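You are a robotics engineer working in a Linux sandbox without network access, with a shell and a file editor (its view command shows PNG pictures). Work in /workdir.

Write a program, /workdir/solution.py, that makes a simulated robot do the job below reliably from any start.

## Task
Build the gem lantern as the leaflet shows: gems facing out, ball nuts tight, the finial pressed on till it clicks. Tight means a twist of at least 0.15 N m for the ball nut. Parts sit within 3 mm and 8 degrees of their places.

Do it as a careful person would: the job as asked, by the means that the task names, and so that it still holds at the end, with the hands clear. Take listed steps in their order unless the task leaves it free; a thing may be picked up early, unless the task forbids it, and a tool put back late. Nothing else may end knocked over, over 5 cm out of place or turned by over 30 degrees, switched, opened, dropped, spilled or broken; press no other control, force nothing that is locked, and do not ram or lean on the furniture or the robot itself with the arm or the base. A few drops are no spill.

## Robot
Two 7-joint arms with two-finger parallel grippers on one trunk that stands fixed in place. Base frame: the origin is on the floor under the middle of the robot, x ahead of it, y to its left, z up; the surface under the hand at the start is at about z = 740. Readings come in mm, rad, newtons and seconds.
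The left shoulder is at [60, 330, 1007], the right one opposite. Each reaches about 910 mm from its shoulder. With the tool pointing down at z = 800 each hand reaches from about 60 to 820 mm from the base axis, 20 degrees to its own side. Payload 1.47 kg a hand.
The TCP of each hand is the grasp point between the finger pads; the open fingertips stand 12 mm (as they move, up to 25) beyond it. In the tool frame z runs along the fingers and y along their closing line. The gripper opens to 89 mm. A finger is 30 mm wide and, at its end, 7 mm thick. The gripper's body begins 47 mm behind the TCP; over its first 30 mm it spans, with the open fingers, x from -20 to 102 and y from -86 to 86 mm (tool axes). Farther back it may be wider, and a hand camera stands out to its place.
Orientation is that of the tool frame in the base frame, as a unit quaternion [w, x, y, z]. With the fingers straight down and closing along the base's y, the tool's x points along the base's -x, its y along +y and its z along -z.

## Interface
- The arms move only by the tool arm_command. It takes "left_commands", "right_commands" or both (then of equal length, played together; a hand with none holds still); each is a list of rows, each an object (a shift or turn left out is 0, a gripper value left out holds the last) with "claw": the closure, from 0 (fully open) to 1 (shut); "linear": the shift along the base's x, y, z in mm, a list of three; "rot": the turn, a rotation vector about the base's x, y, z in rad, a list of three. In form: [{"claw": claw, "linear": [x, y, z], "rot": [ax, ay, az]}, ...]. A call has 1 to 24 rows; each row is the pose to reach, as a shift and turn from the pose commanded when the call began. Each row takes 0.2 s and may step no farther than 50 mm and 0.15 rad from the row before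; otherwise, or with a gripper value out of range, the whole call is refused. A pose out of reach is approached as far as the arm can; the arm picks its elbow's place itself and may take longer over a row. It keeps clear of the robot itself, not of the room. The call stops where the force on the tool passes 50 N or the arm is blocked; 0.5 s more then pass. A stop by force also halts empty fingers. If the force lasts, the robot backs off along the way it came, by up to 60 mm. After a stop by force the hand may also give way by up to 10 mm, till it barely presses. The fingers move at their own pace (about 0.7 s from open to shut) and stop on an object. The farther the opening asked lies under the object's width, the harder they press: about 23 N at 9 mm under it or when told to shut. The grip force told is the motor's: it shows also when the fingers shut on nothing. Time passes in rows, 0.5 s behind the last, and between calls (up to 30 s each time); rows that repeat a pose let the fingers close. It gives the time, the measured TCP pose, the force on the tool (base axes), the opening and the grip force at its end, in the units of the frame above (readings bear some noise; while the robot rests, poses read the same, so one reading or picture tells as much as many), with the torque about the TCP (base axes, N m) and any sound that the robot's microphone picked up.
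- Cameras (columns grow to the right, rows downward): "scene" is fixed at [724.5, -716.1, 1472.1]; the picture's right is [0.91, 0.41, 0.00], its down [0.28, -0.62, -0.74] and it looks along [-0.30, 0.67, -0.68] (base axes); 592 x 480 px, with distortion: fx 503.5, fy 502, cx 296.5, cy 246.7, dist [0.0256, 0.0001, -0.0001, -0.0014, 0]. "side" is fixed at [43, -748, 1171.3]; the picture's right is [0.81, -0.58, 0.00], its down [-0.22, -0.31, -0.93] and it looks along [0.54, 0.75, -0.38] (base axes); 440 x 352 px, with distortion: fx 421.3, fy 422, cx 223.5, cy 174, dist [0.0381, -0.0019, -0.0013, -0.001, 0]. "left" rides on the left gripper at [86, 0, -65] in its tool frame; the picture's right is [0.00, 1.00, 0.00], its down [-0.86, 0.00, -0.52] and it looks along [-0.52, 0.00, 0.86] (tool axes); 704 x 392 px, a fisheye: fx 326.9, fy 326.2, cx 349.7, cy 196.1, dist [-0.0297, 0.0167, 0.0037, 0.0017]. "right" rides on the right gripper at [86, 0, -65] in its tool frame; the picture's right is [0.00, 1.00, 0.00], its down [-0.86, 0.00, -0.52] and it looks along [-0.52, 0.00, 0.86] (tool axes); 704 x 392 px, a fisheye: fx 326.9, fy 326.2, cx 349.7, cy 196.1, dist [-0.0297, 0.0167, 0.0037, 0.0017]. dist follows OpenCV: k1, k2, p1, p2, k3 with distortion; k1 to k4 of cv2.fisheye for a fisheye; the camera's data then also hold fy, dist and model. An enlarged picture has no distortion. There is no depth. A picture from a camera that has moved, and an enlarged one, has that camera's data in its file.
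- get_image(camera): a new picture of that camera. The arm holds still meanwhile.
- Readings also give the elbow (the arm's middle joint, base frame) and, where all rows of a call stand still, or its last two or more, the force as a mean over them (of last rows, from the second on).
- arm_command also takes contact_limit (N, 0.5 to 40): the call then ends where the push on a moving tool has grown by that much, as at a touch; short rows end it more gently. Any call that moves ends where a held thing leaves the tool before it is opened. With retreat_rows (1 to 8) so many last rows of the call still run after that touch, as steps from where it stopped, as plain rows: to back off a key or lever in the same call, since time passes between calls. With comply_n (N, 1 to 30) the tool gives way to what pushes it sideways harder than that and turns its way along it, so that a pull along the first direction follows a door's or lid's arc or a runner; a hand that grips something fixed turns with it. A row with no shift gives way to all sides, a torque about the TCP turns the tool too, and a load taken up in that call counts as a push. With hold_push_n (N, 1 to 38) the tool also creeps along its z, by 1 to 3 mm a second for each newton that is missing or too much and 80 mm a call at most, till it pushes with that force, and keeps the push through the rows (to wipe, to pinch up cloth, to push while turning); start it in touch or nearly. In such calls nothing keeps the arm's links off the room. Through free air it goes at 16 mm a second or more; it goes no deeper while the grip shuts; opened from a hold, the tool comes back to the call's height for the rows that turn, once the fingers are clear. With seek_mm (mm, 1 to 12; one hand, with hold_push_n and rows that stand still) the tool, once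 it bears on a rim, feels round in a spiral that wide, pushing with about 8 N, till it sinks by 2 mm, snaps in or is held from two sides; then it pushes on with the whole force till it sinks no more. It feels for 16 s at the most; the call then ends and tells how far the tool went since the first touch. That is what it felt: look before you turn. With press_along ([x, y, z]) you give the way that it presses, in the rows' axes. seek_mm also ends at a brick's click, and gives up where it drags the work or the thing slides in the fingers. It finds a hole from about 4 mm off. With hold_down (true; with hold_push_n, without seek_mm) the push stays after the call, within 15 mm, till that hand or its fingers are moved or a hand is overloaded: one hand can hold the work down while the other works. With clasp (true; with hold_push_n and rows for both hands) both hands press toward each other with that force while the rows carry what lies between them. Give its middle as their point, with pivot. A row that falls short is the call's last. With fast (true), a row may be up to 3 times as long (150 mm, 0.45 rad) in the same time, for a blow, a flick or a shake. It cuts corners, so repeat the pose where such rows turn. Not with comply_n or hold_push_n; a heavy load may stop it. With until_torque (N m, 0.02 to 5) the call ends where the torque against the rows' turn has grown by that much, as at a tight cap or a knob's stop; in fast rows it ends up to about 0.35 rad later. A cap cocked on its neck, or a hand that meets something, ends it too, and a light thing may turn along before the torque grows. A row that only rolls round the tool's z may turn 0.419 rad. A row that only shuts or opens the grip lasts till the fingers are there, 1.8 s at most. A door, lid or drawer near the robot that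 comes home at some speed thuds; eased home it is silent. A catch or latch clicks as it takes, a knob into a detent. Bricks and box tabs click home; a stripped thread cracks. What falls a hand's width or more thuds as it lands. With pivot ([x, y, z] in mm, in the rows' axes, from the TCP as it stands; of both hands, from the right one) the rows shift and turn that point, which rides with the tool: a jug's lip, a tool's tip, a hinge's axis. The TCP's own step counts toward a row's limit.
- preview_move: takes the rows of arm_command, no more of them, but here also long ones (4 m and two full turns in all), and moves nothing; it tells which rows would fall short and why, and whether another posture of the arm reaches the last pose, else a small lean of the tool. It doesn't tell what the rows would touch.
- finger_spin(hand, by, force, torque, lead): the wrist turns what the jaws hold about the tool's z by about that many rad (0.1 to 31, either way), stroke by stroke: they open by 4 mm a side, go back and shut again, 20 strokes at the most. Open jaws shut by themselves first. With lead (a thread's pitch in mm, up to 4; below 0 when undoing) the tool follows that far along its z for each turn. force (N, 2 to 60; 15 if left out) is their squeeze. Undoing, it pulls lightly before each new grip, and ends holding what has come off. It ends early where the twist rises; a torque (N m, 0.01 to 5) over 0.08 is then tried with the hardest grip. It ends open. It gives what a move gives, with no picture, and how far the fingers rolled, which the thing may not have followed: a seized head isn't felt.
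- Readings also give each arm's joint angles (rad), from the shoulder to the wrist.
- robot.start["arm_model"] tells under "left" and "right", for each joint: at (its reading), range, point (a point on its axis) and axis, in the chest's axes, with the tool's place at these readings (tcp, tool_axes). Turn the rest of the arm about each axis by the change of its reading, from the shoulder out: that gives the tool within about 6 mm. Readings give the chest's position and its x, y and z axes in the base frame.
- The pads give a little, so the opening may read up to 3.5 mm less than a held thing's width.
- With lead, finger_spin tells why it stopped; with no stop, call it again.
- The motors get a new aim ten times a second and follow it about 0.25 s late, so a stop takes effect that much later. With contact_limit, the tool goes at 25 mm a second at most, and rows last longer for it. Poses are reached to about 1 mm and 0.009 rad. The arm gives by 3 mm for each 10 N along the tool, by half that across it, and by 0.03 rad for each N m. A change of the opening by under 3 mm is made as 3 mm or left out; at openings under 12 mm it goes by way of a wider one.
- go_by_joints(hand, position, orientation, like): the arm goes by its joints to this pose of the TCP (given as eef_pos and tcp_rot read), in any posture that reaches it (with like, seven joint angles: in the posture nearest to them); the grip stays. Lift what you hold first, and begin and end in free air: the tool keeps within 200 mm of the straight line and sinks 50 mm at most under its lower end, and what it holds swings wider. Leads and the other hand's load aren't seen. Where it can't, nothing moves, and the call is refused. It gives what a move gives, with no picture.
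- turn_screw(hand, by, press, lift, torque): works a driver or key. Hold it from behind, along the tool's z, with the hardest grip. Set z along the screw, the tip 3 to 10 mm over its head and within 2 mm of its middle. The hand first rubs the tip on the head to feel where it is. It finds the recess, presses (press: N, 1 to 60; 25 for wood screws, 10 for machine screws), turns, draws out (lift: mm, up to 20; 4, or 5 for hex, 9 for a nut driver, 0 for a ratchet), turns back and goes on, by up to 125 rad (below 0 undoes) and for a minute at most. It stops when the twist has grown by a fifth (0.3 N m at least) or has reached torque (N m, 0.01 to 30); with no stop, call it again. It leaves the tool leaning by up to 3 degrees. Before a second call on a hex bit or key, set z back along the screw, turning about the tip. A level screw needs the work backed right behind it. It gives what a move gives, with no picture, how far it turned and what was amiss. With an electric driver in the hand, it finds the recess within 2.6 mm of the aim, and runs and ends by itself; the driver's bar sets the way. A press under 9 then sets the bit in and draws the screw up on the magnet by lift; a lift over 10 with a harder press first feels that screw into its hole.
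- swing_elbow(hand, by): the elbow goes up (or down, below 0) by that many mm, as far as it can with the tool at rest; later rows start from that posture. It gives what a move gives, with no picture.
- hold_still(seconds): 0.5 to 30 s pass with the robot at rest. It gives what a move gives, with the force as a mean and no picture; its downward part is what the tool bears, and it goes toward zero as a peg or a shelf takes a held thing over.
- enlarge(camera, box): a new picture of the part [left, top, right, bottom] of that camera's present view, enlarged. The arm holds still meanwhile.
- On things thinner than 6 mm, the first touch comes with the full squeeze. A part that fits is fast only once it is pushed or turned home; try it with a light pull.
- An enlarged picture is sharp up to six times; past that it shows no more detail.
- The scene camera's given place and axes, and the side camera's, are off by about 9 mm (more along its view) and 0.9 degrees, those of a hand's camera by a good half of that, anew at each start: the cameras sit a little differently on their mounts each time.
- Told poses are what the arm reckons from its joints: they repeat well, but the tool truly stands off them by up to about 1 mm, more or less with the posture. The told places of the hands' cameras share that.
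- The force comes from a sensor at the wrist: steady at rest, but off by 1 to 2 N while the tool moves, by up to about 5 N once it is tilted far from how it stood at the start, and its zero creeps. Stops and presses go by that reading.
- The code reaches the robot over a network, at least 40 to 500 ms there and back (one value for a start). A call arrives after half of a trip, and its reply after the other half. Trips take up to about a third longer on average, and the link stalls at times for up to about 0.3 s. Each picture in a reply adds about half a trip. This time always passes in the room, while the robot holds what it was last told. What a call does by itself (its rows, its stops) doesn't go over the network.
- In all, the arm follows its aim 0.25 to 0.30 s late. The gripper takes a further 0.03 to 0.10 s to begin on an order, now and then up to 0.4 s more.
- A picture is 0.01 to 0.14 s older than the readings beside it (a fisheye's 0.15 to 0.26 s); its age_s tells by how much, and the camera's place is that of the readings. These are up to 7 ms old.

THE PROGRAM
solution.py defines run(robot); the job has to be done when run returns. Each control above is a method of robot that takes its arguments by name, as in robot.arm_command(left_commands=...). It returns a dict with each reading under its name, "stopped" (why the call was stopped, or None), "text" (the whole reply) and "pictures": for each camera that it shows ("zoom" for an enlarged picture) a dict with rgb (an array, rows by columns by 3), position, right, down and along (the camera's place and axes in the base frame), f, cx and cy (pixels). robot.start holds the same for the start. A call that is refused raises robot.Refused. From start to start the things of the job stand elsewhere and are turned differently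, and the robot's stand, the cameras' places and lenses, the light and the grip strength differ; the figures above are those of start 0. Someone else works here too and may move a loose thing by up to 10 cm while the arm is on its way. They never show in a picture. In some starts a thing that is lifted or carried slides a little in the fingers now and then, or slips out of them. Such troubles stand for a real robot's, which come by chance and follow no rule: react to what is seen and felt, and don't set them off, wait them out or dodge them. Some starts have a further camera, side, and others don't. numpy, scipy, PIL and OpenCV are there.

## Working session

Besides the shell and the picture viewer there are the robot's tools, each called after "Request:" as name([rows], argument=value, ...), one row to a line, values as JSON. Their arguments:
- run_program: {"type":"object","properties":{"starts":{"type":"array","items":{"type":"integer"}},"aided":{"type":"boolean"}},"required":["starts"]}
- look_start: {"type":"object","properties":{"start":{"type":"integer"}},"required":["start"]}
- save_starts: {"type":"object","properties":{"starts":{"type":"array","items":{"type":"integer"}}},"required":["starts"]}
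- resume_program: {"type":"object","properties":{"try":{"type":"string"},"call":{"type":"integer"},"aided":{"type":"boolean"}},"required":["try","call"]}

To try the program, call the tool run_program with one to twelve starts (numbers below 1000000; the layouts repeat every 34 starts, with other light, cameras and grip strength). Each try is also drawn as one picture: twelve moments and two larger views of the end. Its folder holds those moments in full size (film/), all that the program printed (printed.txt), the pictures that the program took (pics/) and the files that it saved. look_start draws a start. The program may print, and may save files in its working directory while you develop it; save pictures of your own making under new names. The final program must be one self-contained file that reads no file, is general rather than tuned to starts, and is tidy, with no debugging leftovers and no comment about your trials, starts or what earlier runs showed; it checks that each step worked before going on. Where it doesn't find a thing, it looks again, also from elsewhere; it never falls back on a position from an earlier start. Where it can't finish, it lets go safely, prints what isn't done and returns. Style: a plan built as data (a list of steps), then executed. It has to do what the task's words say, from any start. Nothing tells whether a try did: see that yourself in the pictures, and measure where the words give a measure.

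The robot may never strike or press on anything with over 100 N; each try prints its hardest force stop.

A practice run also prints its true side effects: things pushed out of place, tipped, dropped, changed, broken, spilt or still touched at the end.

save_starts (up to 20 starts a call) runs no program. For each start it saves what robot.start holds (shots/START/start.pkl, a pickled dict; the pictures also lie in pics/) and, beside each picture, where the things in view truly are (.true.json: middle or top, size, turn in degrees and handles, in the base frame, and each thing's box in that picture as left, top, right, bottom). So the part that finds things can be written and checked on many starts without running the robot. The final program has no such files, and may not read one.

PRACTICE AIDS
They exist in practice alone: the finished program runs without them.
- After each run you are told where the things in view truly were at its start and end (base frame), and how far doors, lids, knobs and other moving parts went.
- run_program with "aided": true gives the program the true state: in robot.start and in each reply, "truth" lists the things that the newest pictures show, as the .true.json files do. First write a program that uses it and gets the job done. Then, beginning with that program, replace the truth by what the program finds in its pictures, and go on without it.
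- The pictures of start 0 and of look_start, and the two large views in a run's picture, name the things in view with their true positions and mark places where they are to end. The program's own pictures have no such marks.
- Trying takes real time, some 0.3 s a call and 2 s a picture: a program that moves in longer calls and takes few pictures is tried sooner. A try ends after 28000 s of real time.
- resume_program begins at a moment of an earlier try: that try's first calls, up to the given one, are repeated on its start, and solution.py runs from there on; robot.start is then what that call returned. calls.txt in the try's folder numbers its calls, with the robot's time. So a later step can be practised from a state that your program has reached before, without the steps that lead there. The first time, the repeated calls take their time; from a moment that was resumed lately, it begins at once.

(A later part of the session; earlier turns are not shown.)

```bash
cd /workdir; cat src/a_geom.py src/b_parts.py
```

```text
"""Builds the gem lantern with two arms, by fitting models of its parts to pictures."""
import contextlib
import functools
import itertools
from dataclasses import dataclass, field

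import cv2
import numpy as np
from scipy import ndimage
from scipy.spatial import ConvexHull, cKDTree
from scipy.spatial.transform import Rotation


# ---------------------------------------------------------------- frames (mm, degrees)

def shift(x=0.0, y=0.0, z=0.0):
    frame = np.eye(4)
    frame[:3, 3] = x, y, z
    return frame


def turn(x=0.0, y=0.0, z=0.0):
    frame = np.eye(4)
    frame[:3, :3] = cv2.Rodrigues(np.radians([float(x), float(y), float(z)]))[0]
    return frame


def nudge(v):
    return shift(*v[:3]) @ turn(*v[3:6])


def inverse(frame):
    return np.linalg.inv(frame)


def apply(frame, points):
    return np.asarray(points, float) @ frame[:3, :3].T + frame[:3, 3]


def wrap(angle, period=360.0):
    return (angle + period / 2) % period - period / 2


def heading(v):
    return float(np.degrees(np.arctan2(v[1], v[0])))


def unit(degrees):
    return np.array([np.cos(np.radians(degrees)), np.sin(np.radians(degrees)), 0.0])


def norm(v):
    return np.linalg.norm(v, axis=-1)


def gap(frame, other):
    """How far apart two frames are; a turn counts as at an arm of 200 mm."""
    return norm(frame[:3, 3] - other[:3, 3]) + 200 * norm(frame[:3, 0] - other[:3, 0])


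def lean(frame):
    """The angle between a frame's z and the vertical."""
    return float(np.degrees(np.arccos(np.clip(frame[2, 2], -1, 1))))


# ---------------------------------------------------------------- shapes

class Convex:
    """A convex solid: its planes, and its edges with the two faces that meet at each."""

    def __init__(self, points, creases=True):
        points = np.asarray(points, float)
        hull = ConvexHull(points)
        self.corners = points[hull.vertices]
        self.planes = np.unique(np.round(hull.equations, 5), axis=0)
        ends, faces = [], []
        for i, neighbours in enumerate(hull.neighbors):
            for k, j in enumerate(neighbours):
                if j > i and hull.equations[i, :3] @ hull.equations[j, :3] < 0.99999:
                    ends.append(points[np.delete(hull.simplices[i], k)])
                    faces.append(hull.equations[[i, j]])
        self.ends, self.faces = np.array(ends), np.array(faces)
        self.sharp = creases & (np.sum(self.faces[:, 0, :3] * self.faces[:, 1, :3], 1) < 0.5)

    def edges(self, eye):
        front = self.faces[..., :3] @ eye + self.faces[..., 3] > 0
        return self.ends[(front[:, 0] != front[:, 1]) | (front[:, 0] & self.sharp)]

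    def hides(self, points, eye, grow):
        height = points @ self.planes[:, :3].T + self.planes[:, 3] - grow
        slope = (eye - points) @ self.planes[:, :3].T
        at = -height / np.where(np.abs(slope) < 1e-9, 1e-9, slope)
        enter = np.where(slope < 0, at, 0).max(1)
        return np.maximum(enter, 0) < np.where(slope >= 0, at, 1).min(1)


class Shape:
    """Convex solids, with wires for further lines on them such as the rims of holes."""

    def __init__(self, solids, wires=()):
        self.solids = list(solids)
        self.wires = [np.stack([w, np.roll(w, 1, 0)], 1) for w in wires]
        self.corners = np.vstack([s.corners for s in self.solids])
        self.middle = (self.corners.min(0) + self.corners.max(0)) / 2
        self.radius = norm(self.corners - self.middle).max()

    def hides(self, points, eye, grow=-0.05):
        hidden = np.zeros(len(points), bool)
        rays = points - eye
        near = norm(np.cross(rays, self.middle - eye)) < (self.radius + 1) * norm(rays)
        if near.any():
            hidden[near] = np.any([solid.hides(points[near], eye, grow) for solid in self.solids], 0)
        return hidden

    def outline(self, eye, count=400):
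        """Evenly spread points on the lines that show from the eye, and the lines' directions."""
        ends = np.vstack([s.edges(eye) for s in self.solids] + self.wires)
        length = norm(ends[:, 1] - ends[:, 0])
        total = np.cumsum(length)
        at = (np.arange(count) + 0.5) * total[-1] / count
        k = np.searchsorted(total, at)
        along = (ends[k, 1] - ends[k, 0]) / length[k, None]
        points = ends[k, 1] - along * (total[k] - at)[:, None]
        shown = ~self.hides(points, eye)
        return points[shown], along[shown]

    def skin(self):
        """Points all over the solids' surfaces."""
        points = []
        for solid in self.solids:
            axes = [np.linspace(a, b, int((b - a) / 6) + 2) for a, b in zip(solid.corners.min(0), solid.corners.max(0))]
            grid = np.stack(np.meshgrid(*axes), -1).reshape(-1, 3)
            depth = (grid @ solid.planes[:, :3].T + solid.planes[:, 3]).max(1)
            points += [grid[(depth > -5) & (depth < 0.01)], solid.corners]
            points += [np.linspace(a, b, int(norm(b - a) / 5) + 2) for a, b in solid.ends if norm(b - a) > 8]
        return np.vstack(points)


def circle(radius, z, x=0.0, y=0.0, sides=24, phase=0.0):
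    a = np.radians(phase + np.arange(sides) * 360 / sides)
    return np.column_stack([x + radius * np.cos(a), y + radius * np.sin(a), np.full(sides, z, float)])


def square(half, z, x=0.0, y=0.0):
    return circle(half * 2 ** 0.5, z, x, y, 4, 45)


def block(xs, ys, zs, creases=True):
    return Convex(list(itertools.product(xs, ys, zs)), creases)


def lathe(profile, x=0.0, y=0.0, sides=24, phase=0.0, creases=True):
    return Convex(np.vstack([circle(r, z, x, y, sides, phase) for r, z in profile]), creases)


# ---------------------------------------------------------------- pictures

class View:
    """A picture without distortion, and the frame of its camera."""

    def __init__(self, picture, frame, table):
        self.rgb = np.ascontiguousarray(picture["rgb"])
        self.f, self.centre = picture["f"], np.array([picture["cx"], picture["cy"]]) - 0.5
        self.frame = frame
        self.size = np.array(self.rgb.shape[1::-1])
        self.table = table
        self.cover = []

    def chroma(self):
        """Red and blue over green at each pixel, as logarithms."""
        red, green, blue = cv2.split(np.log(cv2.GaussianBlur(self.rgb.astype(np.float32), (0, 0), 1) + 6))
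        return np.dstack([red - green, blue - green])

    def pixels(self, points):
        """Where points, given in the camera's frame, lie in the picture."""
        return self.centre + self.f * points[..., :2] / np.maximum(points[..., 2:], 1e-3)

    def project(self, points):
        return self.pixels(apply(inverse(self.frame), points))

    def inside(self, pixels, margin=0.0):
        return np.all((pixels >= margin) & (pixels <= self.size - 1 - margin), -1)

    def hues(self, points):
        """The colours at a grid of points, against the table's; not a number outside the picture."""
        at = self.project(points).astype(np.float32)
        return cv2.remap(self.chroma(), at[..., 0], at[..., 1], cv2.INTER_LINEAR, borderValue=[np.nan] * 2) - self.table

    def shows(self, points, cover=()):
        shown = self.inside(self.project(points), 5)
        for shape, frame in [*self.cover, *cover]:
            shown &= ~shape.hides(apply(inverse(frame), points), apply(inverse(frame), self.frame[:3, 3]))
        return shown

    @functools.lru_cache(maxsize=6)
    def tensor(self, blur, shade):
        """The products of the colours' slopes at each pixel; shade weighs the slope of brightness."""
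        smooth = cv2.GaussianBlur(self.rgb.astype(np.float32), (0, 0), blur) + 6
        level = cv2.GaussianBlur(smooth, (0, 0), 2 * blur + 2)
        slopes = []
        for dx, dy in ((1, 0), (0, 1)):
            slope = cv2.Sobel(smooth, cv2.CV_32F, dx, dy, scale=(blur + 1) * 2.5 / 8) / level
            slopes.append(slope - (1 - shade) * slope.mean(2, keepdims=True))
        gx, gy = slopes
        return np.dstack([(gx * gx).sum(2), (gx * gy).sum(2), (gy * gy).sum(2)])

    def contrast(self, pixels, normals, blur, shade):
        """The step of colour across the normals."""
        at = pixels.astype(np.float32)
        t = cv2.remap(self.tensor(blur, shade), at[..., 0], at[..., 1], cv2.INTER_LINEAR)
        nx, ny = normals[..., 0], normals[..., 1]
        across = t[..., 0] * nx * nx + 2 * t[..., 1] * nx * ny + t[..., 2] * ny * ny
        along = t[..., 0] + t[..., 2] - across
        return np.sqrt(np.maximum(across - 2 * along, 0))


@dataclass
class Sighting:
    """A shape in a view. Parameters give its frame (place) and, if it is fitted too, the camera's."""
    view: View
    shape: Shape
    place: callable
    cover: list = field(default_factory=list)
    camera: callable = None
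    shade: float = 0.25
    count: int = 400

    def to_camera(self, x):
        return inverse(self.camera(x) if self.camera else self.view.frame) @ self.place(x)

    def sample(self, x):
        """The outline's points that nothing covers, their pixels, normals and pixels per mm."""
        frame = self.to_camera(x)
        eye = inverse(frame)[:3, 3]
        points, along = self.shape.outline(eye, self.count)
        for shape, where in self.view.cover + self.cover:
            into = inverse(where) @ self.place(x)
            shown = ~shape.hides(apply(into, points), apply(into, eye), 0.8)
            points, along = points[shown], along[shown]
        seen = apply(frame, points)
        pixels = self.view.pixels(seen)
        tangent = self.view.pixels(apply(frame, points + 0.1 * along)) - pixels
        scale = self.view.f / np.maximum(seen[:, 2], 1)
        keep = self.view.inside(pixels, 5) & (norm(tangent) > 0.015 * scale)
        normals = np.column_stack([tangent[:, 1], -tangent[:, 0]])[keep] / norm(tangent[keep])[:, None]
        return points[keep], pixels[keep], normals, scale[keep]

    def strength(self, x):
        """The typical step of colour along the outline."""
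        _, pixels, normals, _ = self.sample(x)
        line = pixels[:, None] + np.arange(-2, 3)[:, None] * normals[:, None]
        return np.median(self.view.contrast(line, normals[:, None], 1.2, self.shade).max(1)) if len(line) else 0.0

    def slopes(self, x, points, which):
        """How the points' pixels move with some of the parameters."""
        here = self.view.pixels(apply(self.to_camera(x), points))
        return np.stack([(self.view.pixels(apply(self.to_camera(x + step), points)) - here) / 0.01
                         for step in 0.01 * np.eye(len(x))[which]], -1)


def search(sightings, x, *ranges):
    """The parameters that put most of the outlines on steps of colour, on a grid around x.

    Each range is (parameter, span, step); the first two have to be shifts.
    """
    which = [k for k, _, _ in ranges]
    axes = [np.arange(-round(span / step), round(span / step) + 1) * step for _, span, step in ranges]
    near, units = np.array(list(itertools.product(*axes[:2]))), np.eye(len(x))[which]
    best = (-1.0, x)
    for rest in itertools.product(*axes[2:]):
        centre = x + np.array(rest) @ units[2:]
        score, count = np.zeros(len(near)), 1
        for sighting in sightings:
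            points, pixels, normals, scale = (a[::2] for a in sighting.sample(centre))
            if len(points):
                shifted = pixels + np.einsum("pij,hj->hpi", sighting.slopes(centre, points, which[:2]), near)
                blur = float(np.clip(round(0.5 * ranges[0][2] * scale.mean()), 1, 6))
                step = sighting.view.contrast(shifted, normals, blur, sighting.shade)
                score += (step / (step + 0.12)).sum(1)
                count += len(points)
        score *= (1 - 0.02 * (norm(near) / ranges[0][1]) ** 2) / count
        if score.max() > best[0]:
            best = (score.max(), centre + near[score.argmax()] @ units[:2])
    return best[1]


def fit(sightings, x, spread, reaches=(1.6, 1.0, 0.6, 0.4, 0.4)):
    """Draws the outlines onto the nearest steps of colour; also tells the share that found one.

    spread tells how far each parameter may be off; 0 holds it fixed.
    """
    x, spread = np.array(x, float), np.array(spread, float)
    prior, share, free = x.copy(), 0.0, np.nonzero(spread)[0]
    for reach in reaches:
        normal = np.diag(spread[free] ** -2)
        pull = normal @ (prior - x)[free]
        met, count = 0, 0
        for sighting in sightings:
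            points, pixels, normals, scale = sighting.sample(x)
            if not len(points):
                continue
            width = max(reach * scale.mean(), 2.0)
            offsets = np.linspace(-1.5, 1.5, 2 * int(2 * width) + 3) * width
            line = pixels[:, None] + offsets[:, None] * normals[:, None]
            step = sighting.view.contrast(line, normals[:, None], 1.2, sighting.shade)
            left, mid, right = step[:, :-2], step[:, 1:-1], step[:, 2:]
            worth = (mid > left) * (mid >= right) * mid / (mid + 0.15) * np.exp(-0.5 * (offsets[1:-1] / width) ** 2)
            k = worth.argmax(1)
            a, b, c = (m[np.arange(len(k)), k] for m in (left, mid, right))
            miss = offsets[k + 1] + (offsets[1] - offsets[0]) * 0.5 * (c - a) / np.maximum(2 * b - a - c, 1e-6)
            found = (worth.max(1) > 0) & (b > 0.035)
            miss = np.where(found, miss, 0)
            weight = found * b / (b + 0.1) / (1 + (2 * miss / width) ** 2) / (0.5 * scale) ** 2
            rows = np.einsum("pi,pij->pj", normals, sighting.slopes(x, points, free))
            normal += rows.T @ (rows * weight[:, None])
            pull += rows.T @ (weight * miss)
            met += np.sum(found & (np.abs(miss) < np.maximum(0.45 * scale, 1.2)))
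            count += len(points)
        x[free] += np.linalg.solve(normal, pull)
        share = met / max(count, 30)
    return x, share



# ---------------------------------------------------------------- parts

TABLE = 740.0
RODS = [(44, 44), (-44, 44), (-44, -44), (44, -44)]
SLOTS = (-72, -24, 24, 72)
HUES = {"table": (0, 0), "white": (0.2, 0.07), "gold": (0.35, -0.58), "wood": (0.34, -0.17),
        "pink": (0.8, 0.48), "teal": (-0.35, 0.12)}


@dataclass(eq=False)
class Kind:
    """A sort of part. Its frame stands at the middle of its foot."""
    name: str
    shape: Shape
    hues: tuple
    period: float = 0.0             # the turn about its z that makes it look the same; 0 if round
    tilts: tuple = ((0, 0),)        # tilt and roll of each way it may rest on the table, the usual first
    shade: float = 0.25

    def rests(self):
        frames = [turn(y=tilt) @ turn(z=roll) @ shift(*-self.shape.middle) for tilt, roll in self.tilts]
        return [shift(z=-apply(f, self.shape.corners)[:, 2].min()) @ f if lean(f) else np.eye(4) for f in frames]

    @property
    def lies(self):
        """Its rests, each turned in steps about the vertical."""
        return np.array([turn(z=yaw) @ rest for rest in self.rests for yaw in range(0, 360, 45 if lean(rest) % 180 else 360)])


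@dataclass(eq=False)
class Thing:
    kind: Kind
    frame: np.ndarray
    on: "Thing" = None              # the rack or the base that carries it
    lost: bool = False              # then the frame is only where it was last
    vague: bool = False             # it may have fallen over, and has not been seen from close by since
    hue: str = None

    @property
    def known(self):
        return not self.lost and (self.on is None or self.on.known)

    @property
    def upright(self):
        return lean(self.frame) < 10

    @property
    def middle(self):
        return apply(self.frame, self.kind.shape.middle)

    @property
    def corners(self):
        return apply(self.frame, self.kind.shape.corners)


def post_shape():
    levels = ((0, 2, 9), (98.1, 2, 9), (100, 3.2, 8.2))
    bars = [Convex([(a * u, b * v, z) for z, *sides in levels for u in sides for v in sides])
            for a in (-1, 1) for b in (-1, 1)]
    return Shape([*bars, lathe([(5, 0), (5, 100)], sides=12)], [circle(3.2, 100, sides=12)])


def pane_shape():
    """The gems stand on the pane's +y face."""
    gem = apply(turn(x=-90), np.vstack([circle(5.1, 1.5, sides=8), circle(3, 4.5, sides=8)]))
    gems = [Convex(gem + [11.3 * i, 0, 47.5 + 12.3 * k], creases=False)
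            for i in range(-2, 3) for k in range(-2, 3) if abs(i) + abs(k) <= 2]
    return Shape([block([-38.3, 38.3], [-1.5, 1.5], [0, 95]), *gems])


BASE = Kind("base", Shape(
    [block([-61, 61], [-61, 61], [2.5, 18])]
    + [lathe([(2.3, 18), (2.3, 127.4), (1.5, 128.3)], x, y, 12, creases=False) for x, y in RODS],
    [square(9.5, 18, x, y) for x, y in RODS] + [circle(23.4, 23), circle(25.7, 23)]), ("white",), 90, shade=0.5)
TOP = Kind("top", Shape(
    [block([-57, 57], [-57, 57], [0, 5]), lathe([(28.1, 5), (28.1, 19)])],
    [circle(3.3, 5, x, y, 12) for x, y in RODS] + [circle(23.9, 19)]), ("white",), 90, shade=0.5)
HOLDER = Kind("holder", Shape([lathe([(22, 0), (22, 32)])], [circle(19.3, 32)]), ("gold",), 0, ((0, 0), (90, 0), (180, 0)))
CANDLE = Kind("candle", Shape(
    [lathe([(18, 0), (18, 56), (16, 58)]), lathe([(2, 58), (4.5, 65), (0.7, 77)], sides=12)]),
    ("white",), 0, ((0, 0), (90, 0)), 0.5)
POST = Kind("post", post_shape(), ("white",), 90, ((0, 0), (90, 0)), 0.8)
PANE = Kind("pane", pane_shape(), ("pink", "teal"), 360, ((90, 90), (90, 270)))
GEMS = Shape(PANE.shape.solids[1:])
NUT = Kind("nut", Shape(
    [lathe([(7.3, 0), (7.3, 4)], sides=12), lathe([(7.3, 4), (11.5, 7.5), (11.5, 18), (8.3, 22.5), (3, 25)], sides=12)],
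    [circle(2.2, 0, sides=12)]), ("gold",), 30, ((0, 0), (90, 15), (180, 0)))
DOME = Kind("dome", Shape(
    [lathe([(23.3, 0), (23.3, 6)]), lathe([(27, 6), (28, 14.5), (26, 22.5), (20, 29), (11, 33.5), (3, 35)]),
     lathe([(2.5, 35), (2.5, 42), (1.8, 43)], sides=12)]), ("gold",), 0, ((0, 0), (90, 0), (142, 0)))
FINIAL = Kind("finial", Shape(
    [lathe([(7.3, 0), (7.3, 9)], sides=8, phase=22.5),
     lathe([(7.3, 9), (10.3, 13), (10.3, 22), (0.7, 37)], sides=8, phase=22.5)]), ("pink",), 45, ((90, 22.5), (90, 0)))
POST_RACK = Kind("post rack", Shape([block([-30, 30], [-100, 100], [0, 12])]), ("wood",), 180)
PANE_RACK = Kind("pane rack", Shape(
    [block([-45.5, 45.5], [-91.2, 91.2], [0, 18])],
    [np.array([(-45.5, y + side, 18), (45.5, y + side, 18)]) for y in SLOTS for side in (-2, 2)]),
    ("wood", "pink", "teal"), 180)
LEAFLET = Kind("leaflet", Shape([Convex([(x + 0.577 * z, y, z + 5.6) for x in (0, 2) for y in (-210, 210)
                                         for z in (0, 264)])]), ("white",), 360, shade=0.5)
RACKED = {POST_RACK: (POST, [shift(0, y, 12) for y in (-78, -26, 26, 78)]),
          PANE_RACK: (PANE, [shift(0, y, 6) for y in SLOTS])}
OTHER_END = {POST: shift(z=100) @ turn(y=180), PANE: shift(z=95) @ turn(y=180)}
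STOCK = [LEAFLET, POST_RACK, PANE_RACK, TOP, BASE, DOME, HOLDER, CANDLE, FINIAL, NUT, NUT, NUT, NUT]


@dataclass
class Grip:
    """Where the pads take a part, how far down the fingers may reach, and the way they close."""
    height: float
    floor: float
    width: float
    ways: tuple = tuple(range(0, 360, 15))
    off_middle: float = 0.0


SQUARELY = (0, 90, 180, 270)
GRIPS = {BASE: [Grip(21.5, 19.5, 51.4, SQUARELY)], TOP: [Grip(13, 6.5, 56.2)], HOLDER: [Grip(19, 8, 44)],
         CANDLE: [Grip(43, 31.5, 36)], POST: [Grip(74, 62, 18, SQUARELY)],
         PANE: [Grip(66, 54, 6, (90, 270), 1.5), Grip(58, 46, 76.6, (0, 180)), Grip(40, 28, 76.6, (0, 180))],
         NUT: [Grip(13, 3, 22.4)], DOME: [Grip(15, 8, 56)],
         FINIAL: [Grip(17.5, 9, 20, tuple(np.arange(0, 360, 22.5)))]}


@dataclass
class Seat:
    """A part's place on a host or the table. It enters its mates depth above there, and is clear at hover."""
    kind: Kind
    frame: np.ndarray
    depth: float = 0.0
    hover: float = 25.0
    mates: tuple = ()
    hue: str = None
    host: Kind = BASE

    @property
    def spins(self):
        """The turns about its own axis that leave the part as good in this seat."""
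        if self.kind is BASE:
            return [0]
        return range(0, 360, self.kind.period if self.kind.period > 30 else 15)


RACK_SEATS = [Seat(PANE, slot @ turn(z=yaw), 12, 40, (PANE_RACK,), host=PANE_RACK)
              for slot in RACKED[PANE_RACK][1] for yaw in (0, 180)]
```

```bash
cd /workdir; cat src/c_hand.py
```

```text
# ---------------------------------------------------------------- hands

DOWN = turn(y=180)
CAMERA = shift(86.27, 0, -64.38) @ turn(y=-31.14) @ turn(z=90)
FULL_OPENING = 88.8


class Trouble(Exception):
    """A step did not go as it should."""


def tool_frame(position, yaw, pitch=0.0):
    """At yaw 0 the camera is on the robot's side; pitch raises the camera."""
    return shift(*position) @ turn(z=yaw) @ turn(y=pitch) @ DOWN


def fingertip(opening):
    """How far the fingertips stand beyond the TCP."""
    return float(np.sqrt(55 ** 2 - (opening / 2 - 9.035) ** 2) - 30.04)


def fingers(opening):
    tip, solids = fingertip(opening), []
    for side in (-1, 1):
        for half, inner, outer, end in ((14.5, 0.1, 2.5, tip - 1.15), (15.25, 1.9, 7.5, tip), (8.4, 5, 13.9, tip - 12)):
            rim = ((half, tip - 36), (half, end - 1), (half - 1, end))
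            solids.append(Convex([(way * x, side * (opening / 2 + y), z)
                                  for way in (-1, 1) for x, z in rim for y in (inner, outer)], creases=False))
    return Shape(solids)


@functools.cache
def jaws(opening):
    """The fingers with their knuckles and the housing: what the hand's own camera sees of it."""
    tip, half = fingertip(opening), opening / 2
    knuckle = ((half + 2, -36), (half + 16, -40), (half + 53, -64), (half + 50, -85), (half / 2, -75))
    return Shape([
        *fingers(opening).solids,
        *(Convex([(x, side * y, tip + z) for x in (-14, 14) for y, z in knuckle]) for side in (-1, 1)),
        Convex([(way * x, y, z) for way in (-1, 1) for y in (-52, 52) for x, z in ((26, -46), (38, -150))])])


@functools.cache
def gripper(opening):
    """The whole hand, with its wrist and camera."""
    return Shape([
        *jaws(opening).solids, lathe([(42, -150), (50, -280)], sides=12), block([-57, -33], [-16, 16], [-118, -80]),
        Convex([(x, y, z) for y in (-13, 13) for x, z in ((35, -126), (35, -112), (75, -77), (97, -64), (110, -84))])])


class Hand:
    """One arm, with its gripper and camera."""

    def __init__(self, robot, name, readings):
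        self.robot, self.name, self.readings = robot, name, readings
        model = readings["arm_model"][name]
        self.shoulder = np.add(readings["chest position"], model["point"][1])
        self.side = np.sign(self.shoulder[1])
        self.roll_sense = -np.sign(np.dot(model["axis"][6], model["tool_axes"][2]))
        self.lens = readings["pictures"][name]
        self.mount = np.eye(4)
        self.calibrated, self.grasp, self.heard, self.balks = False, None, "", []
        self.table = np.zeros(2, np.float32)

    def call(self, control, **arguments):
        try:
            reply = getattr(self.robot, control)(**arguments)
        except self.robot.Refused as refusal:
            raise Trouble(f"{control} was refused: {refusal}") from refusal
        self.readings.update(reply)
        self.heard += reply["text"].partition("heard:")[2]
        if self.slipped:
            raise Trouble(f"the {self.grasp.thing.kind.name} slipped out of the fingers")
        return reply

    def command(self, rows, **options):
        return self.call("arm_command", **{self.name + "_commands": rows}, **options)

    @property
    def pose(self):
        frame = shift(*self.readings[self.name + "_eef_pos"])
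        frame[:3, :3] = Rotation.from_quat(np.roll(self.readings[self.name + "_tcp_rot"], -1)).as_matrix()
        return frame

    @property
    def opening(self):
        return self.readings[self.name + "_gripper_width"]

    @property
    def force(self):
        return np.array(self.readings[self.name + "_ft_force"])

    @property
    def joints(self):
        return self.readings[self.name + "_joint angles"]

    @property
    def slipped(self):
        return bool(self.grasp) and self.opening < self.grasp.width - 5

    @property
    def wound(self):
        return abs(self.joints[2]) > 1.7 or self.joints[5] < 0

    def winding(self, frame, near=180.0):
        """The tool's yaw from the arm's heading. The wrist cannot turn through 0 or 360."""
        swing = self.swing(frame)
        yaw = heading(-(turn(*-swing) @ frame)[:3, 0])
        return near + wrap(yaw - heading(frame[:3, 3] - self.shoulder) - near)

    @staticmethod
    def swing(frame):
        axis = np.cross([0, 0, -1], frame[:3, 2])[:2]
        return axis / max(norm(axis), 1e-9) * (180 - lean(frame))

    def reach_left(self, frame):
        """How far the arm is from being stretched, folded up or at the other shoulder, with the tool at this frame."""
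        arm, across = apply(inverse(frame), self.shoulder * [[1, 1, 1], [1, -1, 1]]) + [0, 0, 247]
        span = np.hypot(norm(arm[:2]) - 76, arm[2])
        return min(648 - span, span - 150, norm(across) - 240)

    def raised(self, frame, by):
        """The frame raised by that much, or as far as the arm reaches."""
        rises = [rise for rise in np.arange(by, 0, -4) if self.reach_left(shift(z=rise) @ frame) > 6]
        return shift(z=max(rises, default=0)) @ frame

    def stations(self, goals):
        """The present pose and the goals as rows of position, swing and unwound yaw."""
        roll = 180 + self.roll_sense * np.degrees(self.joints[6])
        rows, near = [], roll
        for frame in [self.pose, *goals]:
            if not rows or norm(frame[:3, 0] - last[:3, 0]) > 0.3:
                winding = self.winding(frame, 180 if rows else roll)
            else:
                winding = self.winding(frame, near)
            rows.append([*frame[:3, 3], *self.swing(frame), winding + heading(frame[:3, 3] - self.shoulder)])
            last, near = frame, winding
        return np.array(rows)

    def path(self, goals, step=46.0, since=0):
        """Frames 0.2 s apart that lead through the goals, easing in and out of each."""
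        frames, stations = [], self.stations(goals)[since:]
        for a, b in zip(stations, stations[1:]):
            count = int(1.5 * max(norm(b[:3] - a[:3]) / step, norm(b[3:] - a[3:]) / 7.5)) + 1
            for t in np.arange(1, count + 1) / count:
                s = a + (b - a) * t * t * (3 - 2 * t)
                frames.append(shift(*s[:3]) @ turn(*s[3:5]) @ turn(z=s[5]) @ DOWN)
        return frames

    def rows(self, frames, origin):
        return [{"linear": (f[:3, 3] - origin[:3, 3]).tolist(),
                 "rot": Rotation.from_matrix(f[:3, :3] @ origin[:3, :3].T).as_rotvec().tolist()} for f in frames]

    def move(self, *goals, step=46.0):
        # An elbow that has sunk behind the shoulder would go round it, till the first joint is at its stop.
        if self.joints[1] < -0.4 and abs(self.joints[2]) > 0.4 and self.miss(goals[-1]) > 100:
            self.call("swing_elbow", hand=self.name, by=200)
        frames, origin = self.path(goals, step), self.pose
        for k in range(0, len(frames), 22):
            reply = self.command(self.rows(frames[k:k + 22], origin))
            origin = frames[k:k + 22][-1]
            if not reply["stopped"] and 5 < self.miss(origin) < 45:
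                note(" again", (origin - self.pose)[:3, 3], self.miss(origin))
                reply = self.command(self.rows(self.path([origin], step), self.pose))
            if reply["stopped"] or self.miss(origin) > 15:
                self.balks.append(goals[-1])
                raise Trouble(f"the {self.name} arm stopped short: {reply['stopped'] or 'out of reach'}")

    def miss(self, frame):
        return gap(self.pose, frame)

    def feel(self, goal, limit, step, **options):
        """Goes straight to a goal until the push has grown by limit; tells whether it did."""
        origin = self.pose
        way, swing = goal[:3, 3] - origin[:3, 3], Rotation.from_matrix(goal[:3, :3] @ origin[:3, :3].T).as_rotvec()
        count = int(max(norm(way), 100 * norm(swing)) / step) + 1
        for k in range(0, count, 24):
            rows = [{"linear": (way * i / count).tolist(), "rot": (swing * i / count).tolist()}
                    for i in range(1, min(24, count - k) + 1)]
            if self.command(rows, contact_limit=limit, **options)["stopped"]:
                return True
        return False

    def unwind(self):
        """Takes the usual posture for a tool that points down near the shoulder, if there is a way to it."""
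        self.call("swing_elbow", hand=self.name, by=400)
        with contextlib.suppress(Trouble):
            self.call("go_by_joints", hand=self.name, position=self.readings[self.name + "_eef_pos"],
                      orientation=self.readings[self.name + "_tcp_rot"], like=[-0.6, -0.5, 0, 2.3, 0, 1.35, -0.6])

    def open_to(self, opening):
        self.command([{"claw": float(np.clip(1 - opening / FULL_OPENING, 0, 1))}])

    def settle(self):
        self.call("hold_still", seconds=0.5)

    def look(self, points):
        """An enlarged picture that takes in the points, as far as the camera sees them."""
        seen = apply(inverse(self.pose @ CAMERA @ self.mount), points)
        angle = np.arctan2(norm(seen[:, :2]), seen[:, 2])
        angle *= 1 + sum(k * angle ** (2 * i + 2) for i, k in enumerate(self.lens["dist"]))
        pixels = [self.lens["cx"], self.lens["cy"]] + seen[:, :2] * (self.lens["f"] * angle / norm(seen[:, :2]))[:, None]
        size = np.array(self.lens["rgb"].shape[1::-1])
        margin = np.maximum(6, (100 - np.ptp(pixels, axis=0)) / 2)
        low = np.clip(pixels.min(0) - margin, [100, 0], size - [160, 60])
        high = np.clip(pixels.max(0) + margin, low + 60, size - [100, 0])
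        picture = self.call("enlarge", camera=self.name, box=[*low.tolist(), *high.tolist()])["pictures"]["zoom"]
        told = shift(*picture["position"])
        told[:3, :3] = Rotation.from_matrix(np.column_stack([picture[k] for k in ("right", "down", "along")])).as_matrix()
        view = View(picture, told @ self.mount, self.table)
        view.tool = told @ inverse(CAMERA)
        view.cover = [(jaws(round(self.opening)), view.tool)]
        return view

    def calibrate(self):
        """Finds how the camera sits on its mount, from pictures of the fingers; tells whether it did."""
        sightings = []
        for opening in (18, FULL_OPENING):
            self.open_to(opening)
            shape = fingers(self.opening)
            view = self.look(apply(self.pose, np.vstack([1.25 * shape.corners, [0, 0, 45]])))
            view.cover = []
            sightings.append(Sighting(view, shape, lambda x: np.eye(4), camera=lambda x: CAMERA @ nudge(x), shade=1))
        x = search(sightings, np.zeros(6), (0, 15, 1), (1, 15, 1), (2, 24, 2))
        x, share = fit(sightings, x, [4, 4, 4, 0.5, 0.5, 0.5], (2, 1.6, 1, 0.6, 0.4, 0.4, 0.3))
        if share > 0.62:
            self.mount, self.calibrated = nudge(x), True
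        return self.calibrated

    def learn_table(self, views):
        """Takes the commonest green in these pictures as the table's colour in this camera."""
        green = np.vstack([view.chroma()[::6, ::6].reshape(-1, 2) for view in views])
        green = green[(green[:, 0] < -0.07) & (green.sum(1) < -0.18)]
        for _ in range(3):
            green = green[norm(green - np.median(green, 0)) < 0.1]
        self.table[:] = np.median(green, 0)
```

```bash
cd /workdir; cat src/d_scene.py
```

```text
# ---------------------------------------------------------------- the table and what is on it

CELL = 2.0
GRID = np.stack(np.meshgrid(np.arange(-100, 1200, CELL), np.arange(-800, 800, CELL), indexing="ij"), -1)
MIDDLE = np.array([480.0, -30.0])


def cells(points):
    at = np.round((points[..., :2] - GRID[0, 0]) / CELL).astype(int)
    return np.clip(at[..., 0], 0, GRID.shape[0] - 1), np.clip(at[..., 1], 0, GRID.shape[1] - 1)


def footprint(solids, frame, origin=GRID[0, 0], size=GRID.shape[:2]):
    mask = np.zeros(size, np.uint8)
    for solid in solids:
        at = (apply(frame, solid.corners)[:, 1::-1] - origin[::-1]) * 16 / CELL
        cv2.fillConvexPoly(mask, cv2.convexHull(at.astype(np.int32)), 1, shift=4)
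    return mask


def grown(image, by):
    size = 2 * int(round(by / CELL)) + 1
    return cv2.dilate(image, cv2.getStructuringElement(cv2.MORPH_ELLIPSE, (size, size)))


def clutter(views):
    """A plan of the table: 0 where some picture sees it bare, 1 where none does."""
    points = np.dstack([GRID, np.full(GRID.shape[:2], TABLE + 8)])
    least = np.ones(GRID.shape[:2], np.float32)
    for view in views:
        least = np.fmin(least, norm(view.hues(points)))
    return np.clip((least - 0.05) / 0.07, 0, 1)


class Room:
    """The heights of the things, widened by three margins."""
    MARGINS = (2, 6, 14)

    def __init__(self, cover):
        top = np.zeros(GRID.shape[:2], np.float32)
        for shape, frame in cover:
            for solid in shape.solids:
                at = np.nonzero(footprint([solid], frame))
                planes, levels = solid.planes @ inverse(frame), apply(frame, solid.corners)[:, 2]
                up = planes[planes[:, 2] > 0.05]
                roof = (-(GRID[at] @ up[:, :2].T + up[:, 3]) / up[:, 2]).min(1)
                top[at] = np.maximum(top[at], np.clip(roof, levels.min(), levels.max()))
        self.top = np.maximum(top, TABLE)
        self.maps = [np.maximum(grown(top, margin) + margin / 2, TABLE + 1) - 2 for margin in self.MARGINS]

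    def around(self, points):
        """The widest margin that the points keep from all things; 0 if they meet one."""
        at = cells(points)
        return max([m for m, top in zip(self.MARGINS, self.maps) if np.all(points[..., 2] > top[at])], default=0)


def hue_shares(views, points, cover):
    """For each hue, the share of the points that show it."""
    hues = np.vstack([view.hues(points[None])[0][view.shows(points, cover)] for view in views])
    closest = norm(hues[:, None] - np.array(list(HUES.values()))).argmin(1)
    return {hue: np.sum(closest == k) / max(len(closest), 1) for k, hue in enumerate(HUES)}


def core(shape):
    """Points spread through a shape's largest solid."""
    corners = max((solid.corners for solid in shape.solids), key=lambda c: np.ptp(c, axis=0).prod())
    return np.vstack([corners.mean(0) + k * (corners - corners.mean(0)) for k in (0.3, 0.5, 0.7)])


def nearest(views, point):
    views = [view for view in views if view.inside(view.project(point), 30)]
    return sorted(views, key=lambda view: norm(view.frame[:3, 3] - point))[:5]


def moved(thing):
    """A thing's frame by parameters: a shift, a turn about the vertical, and two tilts, first about its x."""
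    pivot = shift(*thing.middle) @ turn(z=heading(thing.frame[:3, 0]))
    local = inverse(pivot) @ thing.frame
    return lambda x: shift(*x[:3]) @ pivot @ turn(z=x[3]) @ turn(*x[4:6]) @ local


class Scene:
    """Where the things are."""

    def __init__(self, shoulders):
        self.things = [Thing(kind, turn(z=90), lost=True, vague=kind is FINIAL) for kind in STOCK]
        self.base = self.things[STOCK.index(BASE)]
        for kind, (part, slots) in RACKED.items():
            self.things += [Thing(part, turn(z=90) @ slot, self.things[STOCK.index(kind)]) for slot in slots]
        self.within_reach = np.min([norm(GRID - s[:2]) for s in shoulders], 0) < 1000
        self.within_reach &= (GRID[..., 0] > 150) & (np.abs(GRID[..., 1]) < 640)
        self.bare = np.zeros(GRID.shape[:2], np.uint8)

    def riders(self, carrier):
        return [thing for thing in self.things if thing.on is carrier]

    def loose(self, kind):
        return [thing for thing in self.things if thing.kind is kind and thing.on is not self.base and thing.known]

    def host(self, seat):
        return self.things[STOCK.index(seat.host)]

    def place(self, seat):
        return self.host(seat).frame @ seat.frame if seat.host else seat.frame

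    def occupant(self, seat):
        parts = [t for t in self.riders(self.host(seat)) if t.kind is seat.kind and t.known]
        return next((part for part in parts if norm((part.frame - self.place(seat))[:3, 3]) < 15), None)

    def free_slots(self, thing):
        """The seats in a rack that a thing could stand in."""
        return [seat for seat in RACK_SEATS
                if seat.kind is thing.kind and self.host(seat).known and self.occupant(seat) in (None, thing)]

    def cover(self, *but):
        return [(t.kind.shape, t.frame) for t in self.things if t.known and t not in but]

    def put(self, thing, frame):
        """Gives a thing a new frame; what it carries goes along."""
        for rider in self.riders(thing):
            rider.frame = frame @ inverse(thing.frame) @ rider.frame
        thing.frame = frame

    def carry(self, thing, frame, on):
        """Notes that the robot has taken a thing elsewhere; its old place is bare now."""
        if not thing.on:
            self.bare |= grown(footprint(thing.kind.shape.solids, thing.frame), 8)
        self.put(thing, frame)
        thing.on = on

    def lose(self, thing):
        """Marks a thing as lost, and with it the rack that may have taken it along."""
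        for each in (thing, thing.on or thing):
            each.lost = each.vague = True

    def missing(self):
        return [thing.kind.name for thing in self.things if thing.lost]

    def measure(self, thing, views, span=5.0, level=0.0):
        """Fits a thing to the views. Gives its frame, and the share of its outline that was found.

        It may be off by span to the side, and by level in height.
        """
        kind, cover = thing.kind, self.cover(thing)
        sightings = [Sighting(view, kind.shape, moved(thing), cover, shade=kind.shade) for view in views]
        step = max(1.0, span / 6)
        swing = np.degrees(step / max(norm(thing.corners[:, :2] - thing.middle[:2]).max(), 15)) * 1.5
        round_ = abs(thing.frame[2, 2]) > 0.98 and kind.period < 45
        leaning, askew = thing.upright and kind is PANE, not thing.upright and kind in OTHER_END and len(views) > 1
        x = search(sightings, np.zeros(6), (0, span, step), (1, span, step), (3, 0 if round_ else 3 * swing, swing),
                   (4, 4 * leaning * (span > 4), 2))
        spread = [5, 5, 5, 10, 10, 10] if askew else [5, 5, level, 0 if round_ else 10, 2 * leaning, 0]
        x, share = fit(sightings, x, spread, (1.5 * step, 1.2, 0.8, 0.5, 0.4))
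        return moved(thing)(x), share

    def recognise(self, thing, views):
        """Finds out from close views how a lost thing rests near its frame."""
        kind, ground = thing.kind, Room(self.cover()).top[cells(thing.middle)]
        spot = shift(*thing.middle[:2], ground) @ turn(z=heading(thing.frame[:3, 2]))
        fits = [self.measure(Thing(kind, frame), views, 10) for frame in [thing.frame, *(spot @ kind.lies)]]
        note("rests", kind.name, [(round(lean(f)), round(share, 2)) for f, share in fits])
        frame, share = max(fits, key=lambda entry: entry[1] - lean(entry[0]) / 3000)
        if share > 0.5:
            thing.frame, thing.lost, thing.vague = frame, False, False
            if kind is PANE:
                self.turn_gems(thing, views[-1])

    @staticmethod
    def turn_gems(pane, view):
        """Notes which of its faces a pane has its gems on; tells whether that is news."""
        facing = apply(inverse(pane.frame), view.frame[:3, 3])[1] > 0
        near_face = pane.frame @ turn(z=0 if facing else 180)
        news = facing != (Sighting(view, GEMS, lambda x: near_face).strength(None) > 0.11)
        note(" gems", facing, Sighting(view, GEMS, lambda x: near_face).strength(None))
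        pane.frame = pane.frame @ turn(z=180 * news)
        return news

    def likeness(self, thing, view):
        """A map of a view: 1 where it turns from the ground's hue to a thing's, -1 where not, 0 if it cannot tell."""
        rack, unlike, alike = np.zeros((3, *view.rgb.shape[:2]), np.uint8)
        hue = thing.hue or thing.kind.hues[0]
        for other in [other for other in self.things if other.known]:
            mask = rack if other.kind in RACKED else alike if hue == (other.hue or other.kind.hues[0]) else unlike
            for solid in other.kind.shape.solids:
                outline = view.project(apply(other.frame, solid.corners)).clip(-5000, 5000)
                cv2.fillConvexPoly(mask, cv2.convexHull(outline.astype(np.int32)), 1)
        ground, own = rack * complex(*HUES["wood"]), complex(*HUES[hue])
        change = ((view.chroma() - view.table) @ [1, 1j] - ground) * np.exp(-1j * np.angle(own - ground))
        excess = np.minimum(change.real, abs(own - ground) + 1.5 * abs(own) - change.real)
        excess -= abs(change.imag) / 2 + 0.3 * abs(own) ** 2 + 0.04
        return cv2.GaussianBlur((np.clip(30 * excess, unlike - 1.0, 1) * (1 - alike)).astype(np.float32), (0, 0), 2)

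    def tumbled(self, thing, views):
        """The frame near a thing's last one, at any tilt, in which it covers most of its hue in the views."""
        shape, random, ground = thing.kind.shape, np.random.default_rng(0), Room(self.cover()).top
        views = nearest(views, thing.middle)
        maps, size = [self.likeness(thing, view) for view in views], np.ptp(shape.corners, axis=0)
        points = size * random.uniform(-0.5, 0.5, (120, 3))
        poses = random.uniform([-110, -110, -60, 0, 0, -180], [110, 110, 0, 360, 95, 180], (15000, 6))
        poses[:, :3] += thing.middle
        for scale in np.geomspace(0.5, 0.02, 20):
            turns = Rotation.from_euler("ZYZ", poses[:, 3:], degrees=True).as_matrix()
            poses[:, 2] = np.max([poses[:, 2], TABLE + np.abs(turns[:, 2]) @ size / 2, ground[cells(poses)] + 4], 0)
            score = np.zeros(len(poses))
            for (view, like), some in itertools.product(zip(views, maps), np.arange(len(poses)).reshape(-1, 750)):
                at = view.project(poses[some, None, :3] + points @ turns[some].transpose(0, 2, 1)).astype(np.float32)
                sight = poses[some, :3] - view.frame[:3, 3]
                area = np.abs(np.einsum("ni,nij->nj", sight, turns[some])) @ (size.min() / size) / norm(sight)
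                score[some] += area * cv2.remap(like, at[..., 0], at[..., 1], cv2.INTER_LINEAR).mean(1) / len(views)
            best = np.argsort(-score)[:150]
            frame = shift(*poses[best[0], :3])
            frame[:3, :3] = turns[best[0]]
            poses = np.repeat(poses[best], 15, 0) + scale * random.normal(0, [30, 30, 20, 40, 30, 30], (2250, 6))
        frame = frame @ shift(*-shape.middle)
        return min(2 * score.max(), 0.55), frame @ OTHER_END[thing.kind] if lean(frame) > 90 else frame

    def perched(self, thing, views):
        """How much of a small thing's hue the views show on top of other things, and the spot where they show most."""
        heights = Room(self.cover()).top
        on_top = (heights > TABLE + 3) & (heights < TABLE + 150)
        spots, shape = np.column_stack([GRID[on_top], heights[on_top]]), thing.kind.shape
        score, count = np.zeros(len(spots)), np.zeros(len(spots))
        for view, some in itertools.product(views, np.array_split(np.arange(len(spots)), 3)):
            at = view.project(spots[some, None] + circle(shape.radius / 2, shape.middle[2], sides=8)).astype(np.float32)
            score[some] += cv2.remap(self.likeness(thing, view), at[..., 0], at[..., 1], cv2.INTER_LINEAR).mean(1)
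            count[some] += view.inside(at).all(1)
        score /= np.maximum(count, 4)
        return min(score.max(), 0.55), shift(*spots[score.argmax()])

    def proposals(self, thing, plan):
        """The frames at which a thing's footprint stands out most in the plan."""
        found, kind, shape = [], thing.kind, thing.kind.shape
        for rest in kind.rests if thing.vague else kind.rests[:1]:
            period = 360 if lean(rest) % 180 else kind.period if kind.period >= 90 else 1
            yaws = np.arange(-45, 46, 3) if kind is LEAFLET else np.arange(0, period, min(15, 360 / kind.shape.radius))
            size = 2 * int((norm(apply(rest, kind.shape.corners)[:, :2]).max() + 12) / CELL) + 1
            best, best_yaw = np.full(plan.shape, -1.0), np.zeros(plan.shape)
            for yaw in yaws:
                inside = footprint(shape.solids, turn(z=yaw) @ rest, np.full(2, -CELL * (size // 2)), (size, size))
                rim = grown(inside, 8) - grown(inside, 2)
                response = cv2.filter2D(plan, -1, (inside / inside.sum() - rim / rim.sum()).astype(np.float32))
                best_yaw[response > best] = yaw
                best = np.maximum(best, response)
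            peaks = np.nonzero((best == ndimage.maximum_filter(best, 15)) & (best > 0.3) & self.within_reach)
            found += [(best[at], shift(*GRID[at], TABLE) @ turn(z=best_yaw[at]) @ rest) for at in zip(*peaks)]
        return sorted(found, key=lambda entry: -entry[0])

    def clearest(self, trial, views, but):
        """The three views that show a thing best."""
        points, cover = apply(trial.frame, core(trial.kind.shape)), self.cover(*but)
        clear = [(view.shows(points, cover).mean(), view) for view in views]
        clear.sort(key=lambda entry: norm(entry[1].frame[:3, 3] - trial.middle) / (entry[0] + 0.01) ** 2)
        return [view for part, view in clear[:3] if part > 0.4 * clear[0][0]]

    def judge(self, thing, frame, views):
        """How well the views agree with a lost thing at this frame, and its better frame."""
        kind, trial = thing.kind, Thing(thing.kind, frame)
        views = self.clearest(trial, views, [thing])
        if not views:
            return 0.0, frame
        shares = hue_shares(views, apply(frame, core(kind.shape)), self.cover())
        colour = 1 if kind is PANE and lean(frame) < 45 else sum(shares[hue] for hue in kind.hues)
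        if colour < 0.3:
            return 0.0, frame
        fits = [self.measure(trial, [view]) for view in views]
        frame = max(fits, key=lambda entry: entry[1])[0]
        for rider in self.riders(thing):
            fits.append(self.measure(Thing(rider.kind, frame @ inverse(thing.frame) @ rider.frame), views[:1]))
        return np.mean([share for _, share in fits]) * min(1.0, colour + 0.3), frame

    def find(self, thing, views, plan):
        """Looks for a lost thing where it was, and wherever no known thing stands."""
        kind, plan = thing.kind, plan.copy()
        for shape, frame in self.cover():
            plan[grown(footprint(shape.solids, frame), 2) > 0] = 0
        judged = [(*self.judge(thing, thing.frame, views), 0.6)] if thing.frame[2, 3] > 0 else []
        proposals = self.proposals(thing, plan)[:8 * len(kind.rests)]
        if kind in OTHER_END:
            response, frame = self.tumbled(thing, views)
            proposals += [(response, frame @ turn(z=z)) for z in (0, 180 if kind is PANE else 45) if lean(frame) > 10]
            proposals += [(0.55, self.place(seat)) for seat in self.free_slots(thing)]
        elif thing.vague and kind.shape.radius < 50:
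            response, spot = self.perched(thing, views)
            proposals += [(response, frame) for frame in spot @ kind.lies if response > 0.3]
        for response, frame in proposals:
            if self.riders(thing):
                frame = frame @ turn(z=-round(heading((inverse(thing.frame) @ frame)[:3, 0]) / kind.period) * kind.period)
            if all(response > score * earlier for score, _, earlier in judged):
                judged.append((*self.judge(thing, frame, views), response))
        note(kind.name, [(round(s, 2), round(r, 2), f[:2, 3].round().tolist(), round(lean(f))) for s, f, r in judged if s > 0])
        score, frame, response = max(judged, key=lambda entry: entry[0] * entry[2], default=(0, None, 0))
        if score * response > 0.2:
            if norm(apply(frame, kind.shape.middle) - thing.middle) > 15 or lean(frame) > 10:
                thing.on = None
            self.put(thing, frame)
            thing.lost, thing.vague = False, thing.vague and not thing.on

    def update(self, views):
        """Looks for all lost things in new views of the table."""
        plan = clutter(views)
        self.bare = (plan < 0.5).astype(np.uint8)
        for thing in self.things:
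            if thing.lost:
                self.find(thing, views, plan)
        for pane in self.loose(PANE):
            if not pane.hue:
                points = apply(pane.frame, [[x, 0, z] for x in range(-30, 31, 6) for z in (50, 60, 70, 80, 90)])
                pane.hue = max(PANE.hues, key=hue_shares(views, points, self.cover(pane)).get)

    def clearance(self, *but):
        """For each cell, how far the table is bare all round it."""
        free = self.bare.copy()
        for thing in but:
            free |= grown(footprint(thing.kind.shape.solids, thing.frame), 8)
        for shape, frame in self.cover(*but):
            free[footprint(shape.solids, frame) > 0] = 0
        return CELL * cv2.distanceTransform(free, cv2.DIST_L2, 5)

    def free_spots(self, radius):
        """Places on the bare table with room around them, the roomiest in the robot's middle first."""
        room = self.clearance() - radius
        worth = np.where(room > 12, np.minimum(room, 55) - 0.25 * norm(GRID - MIDDLE), -np.inf)
        while worth.max() > -np.inf:
            spot = GRID[np.unravel_index(worth.argmax(), worth.shape)]
            worth[norm(GRID - spot) < 60] = -np.inf
            yield spot
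```

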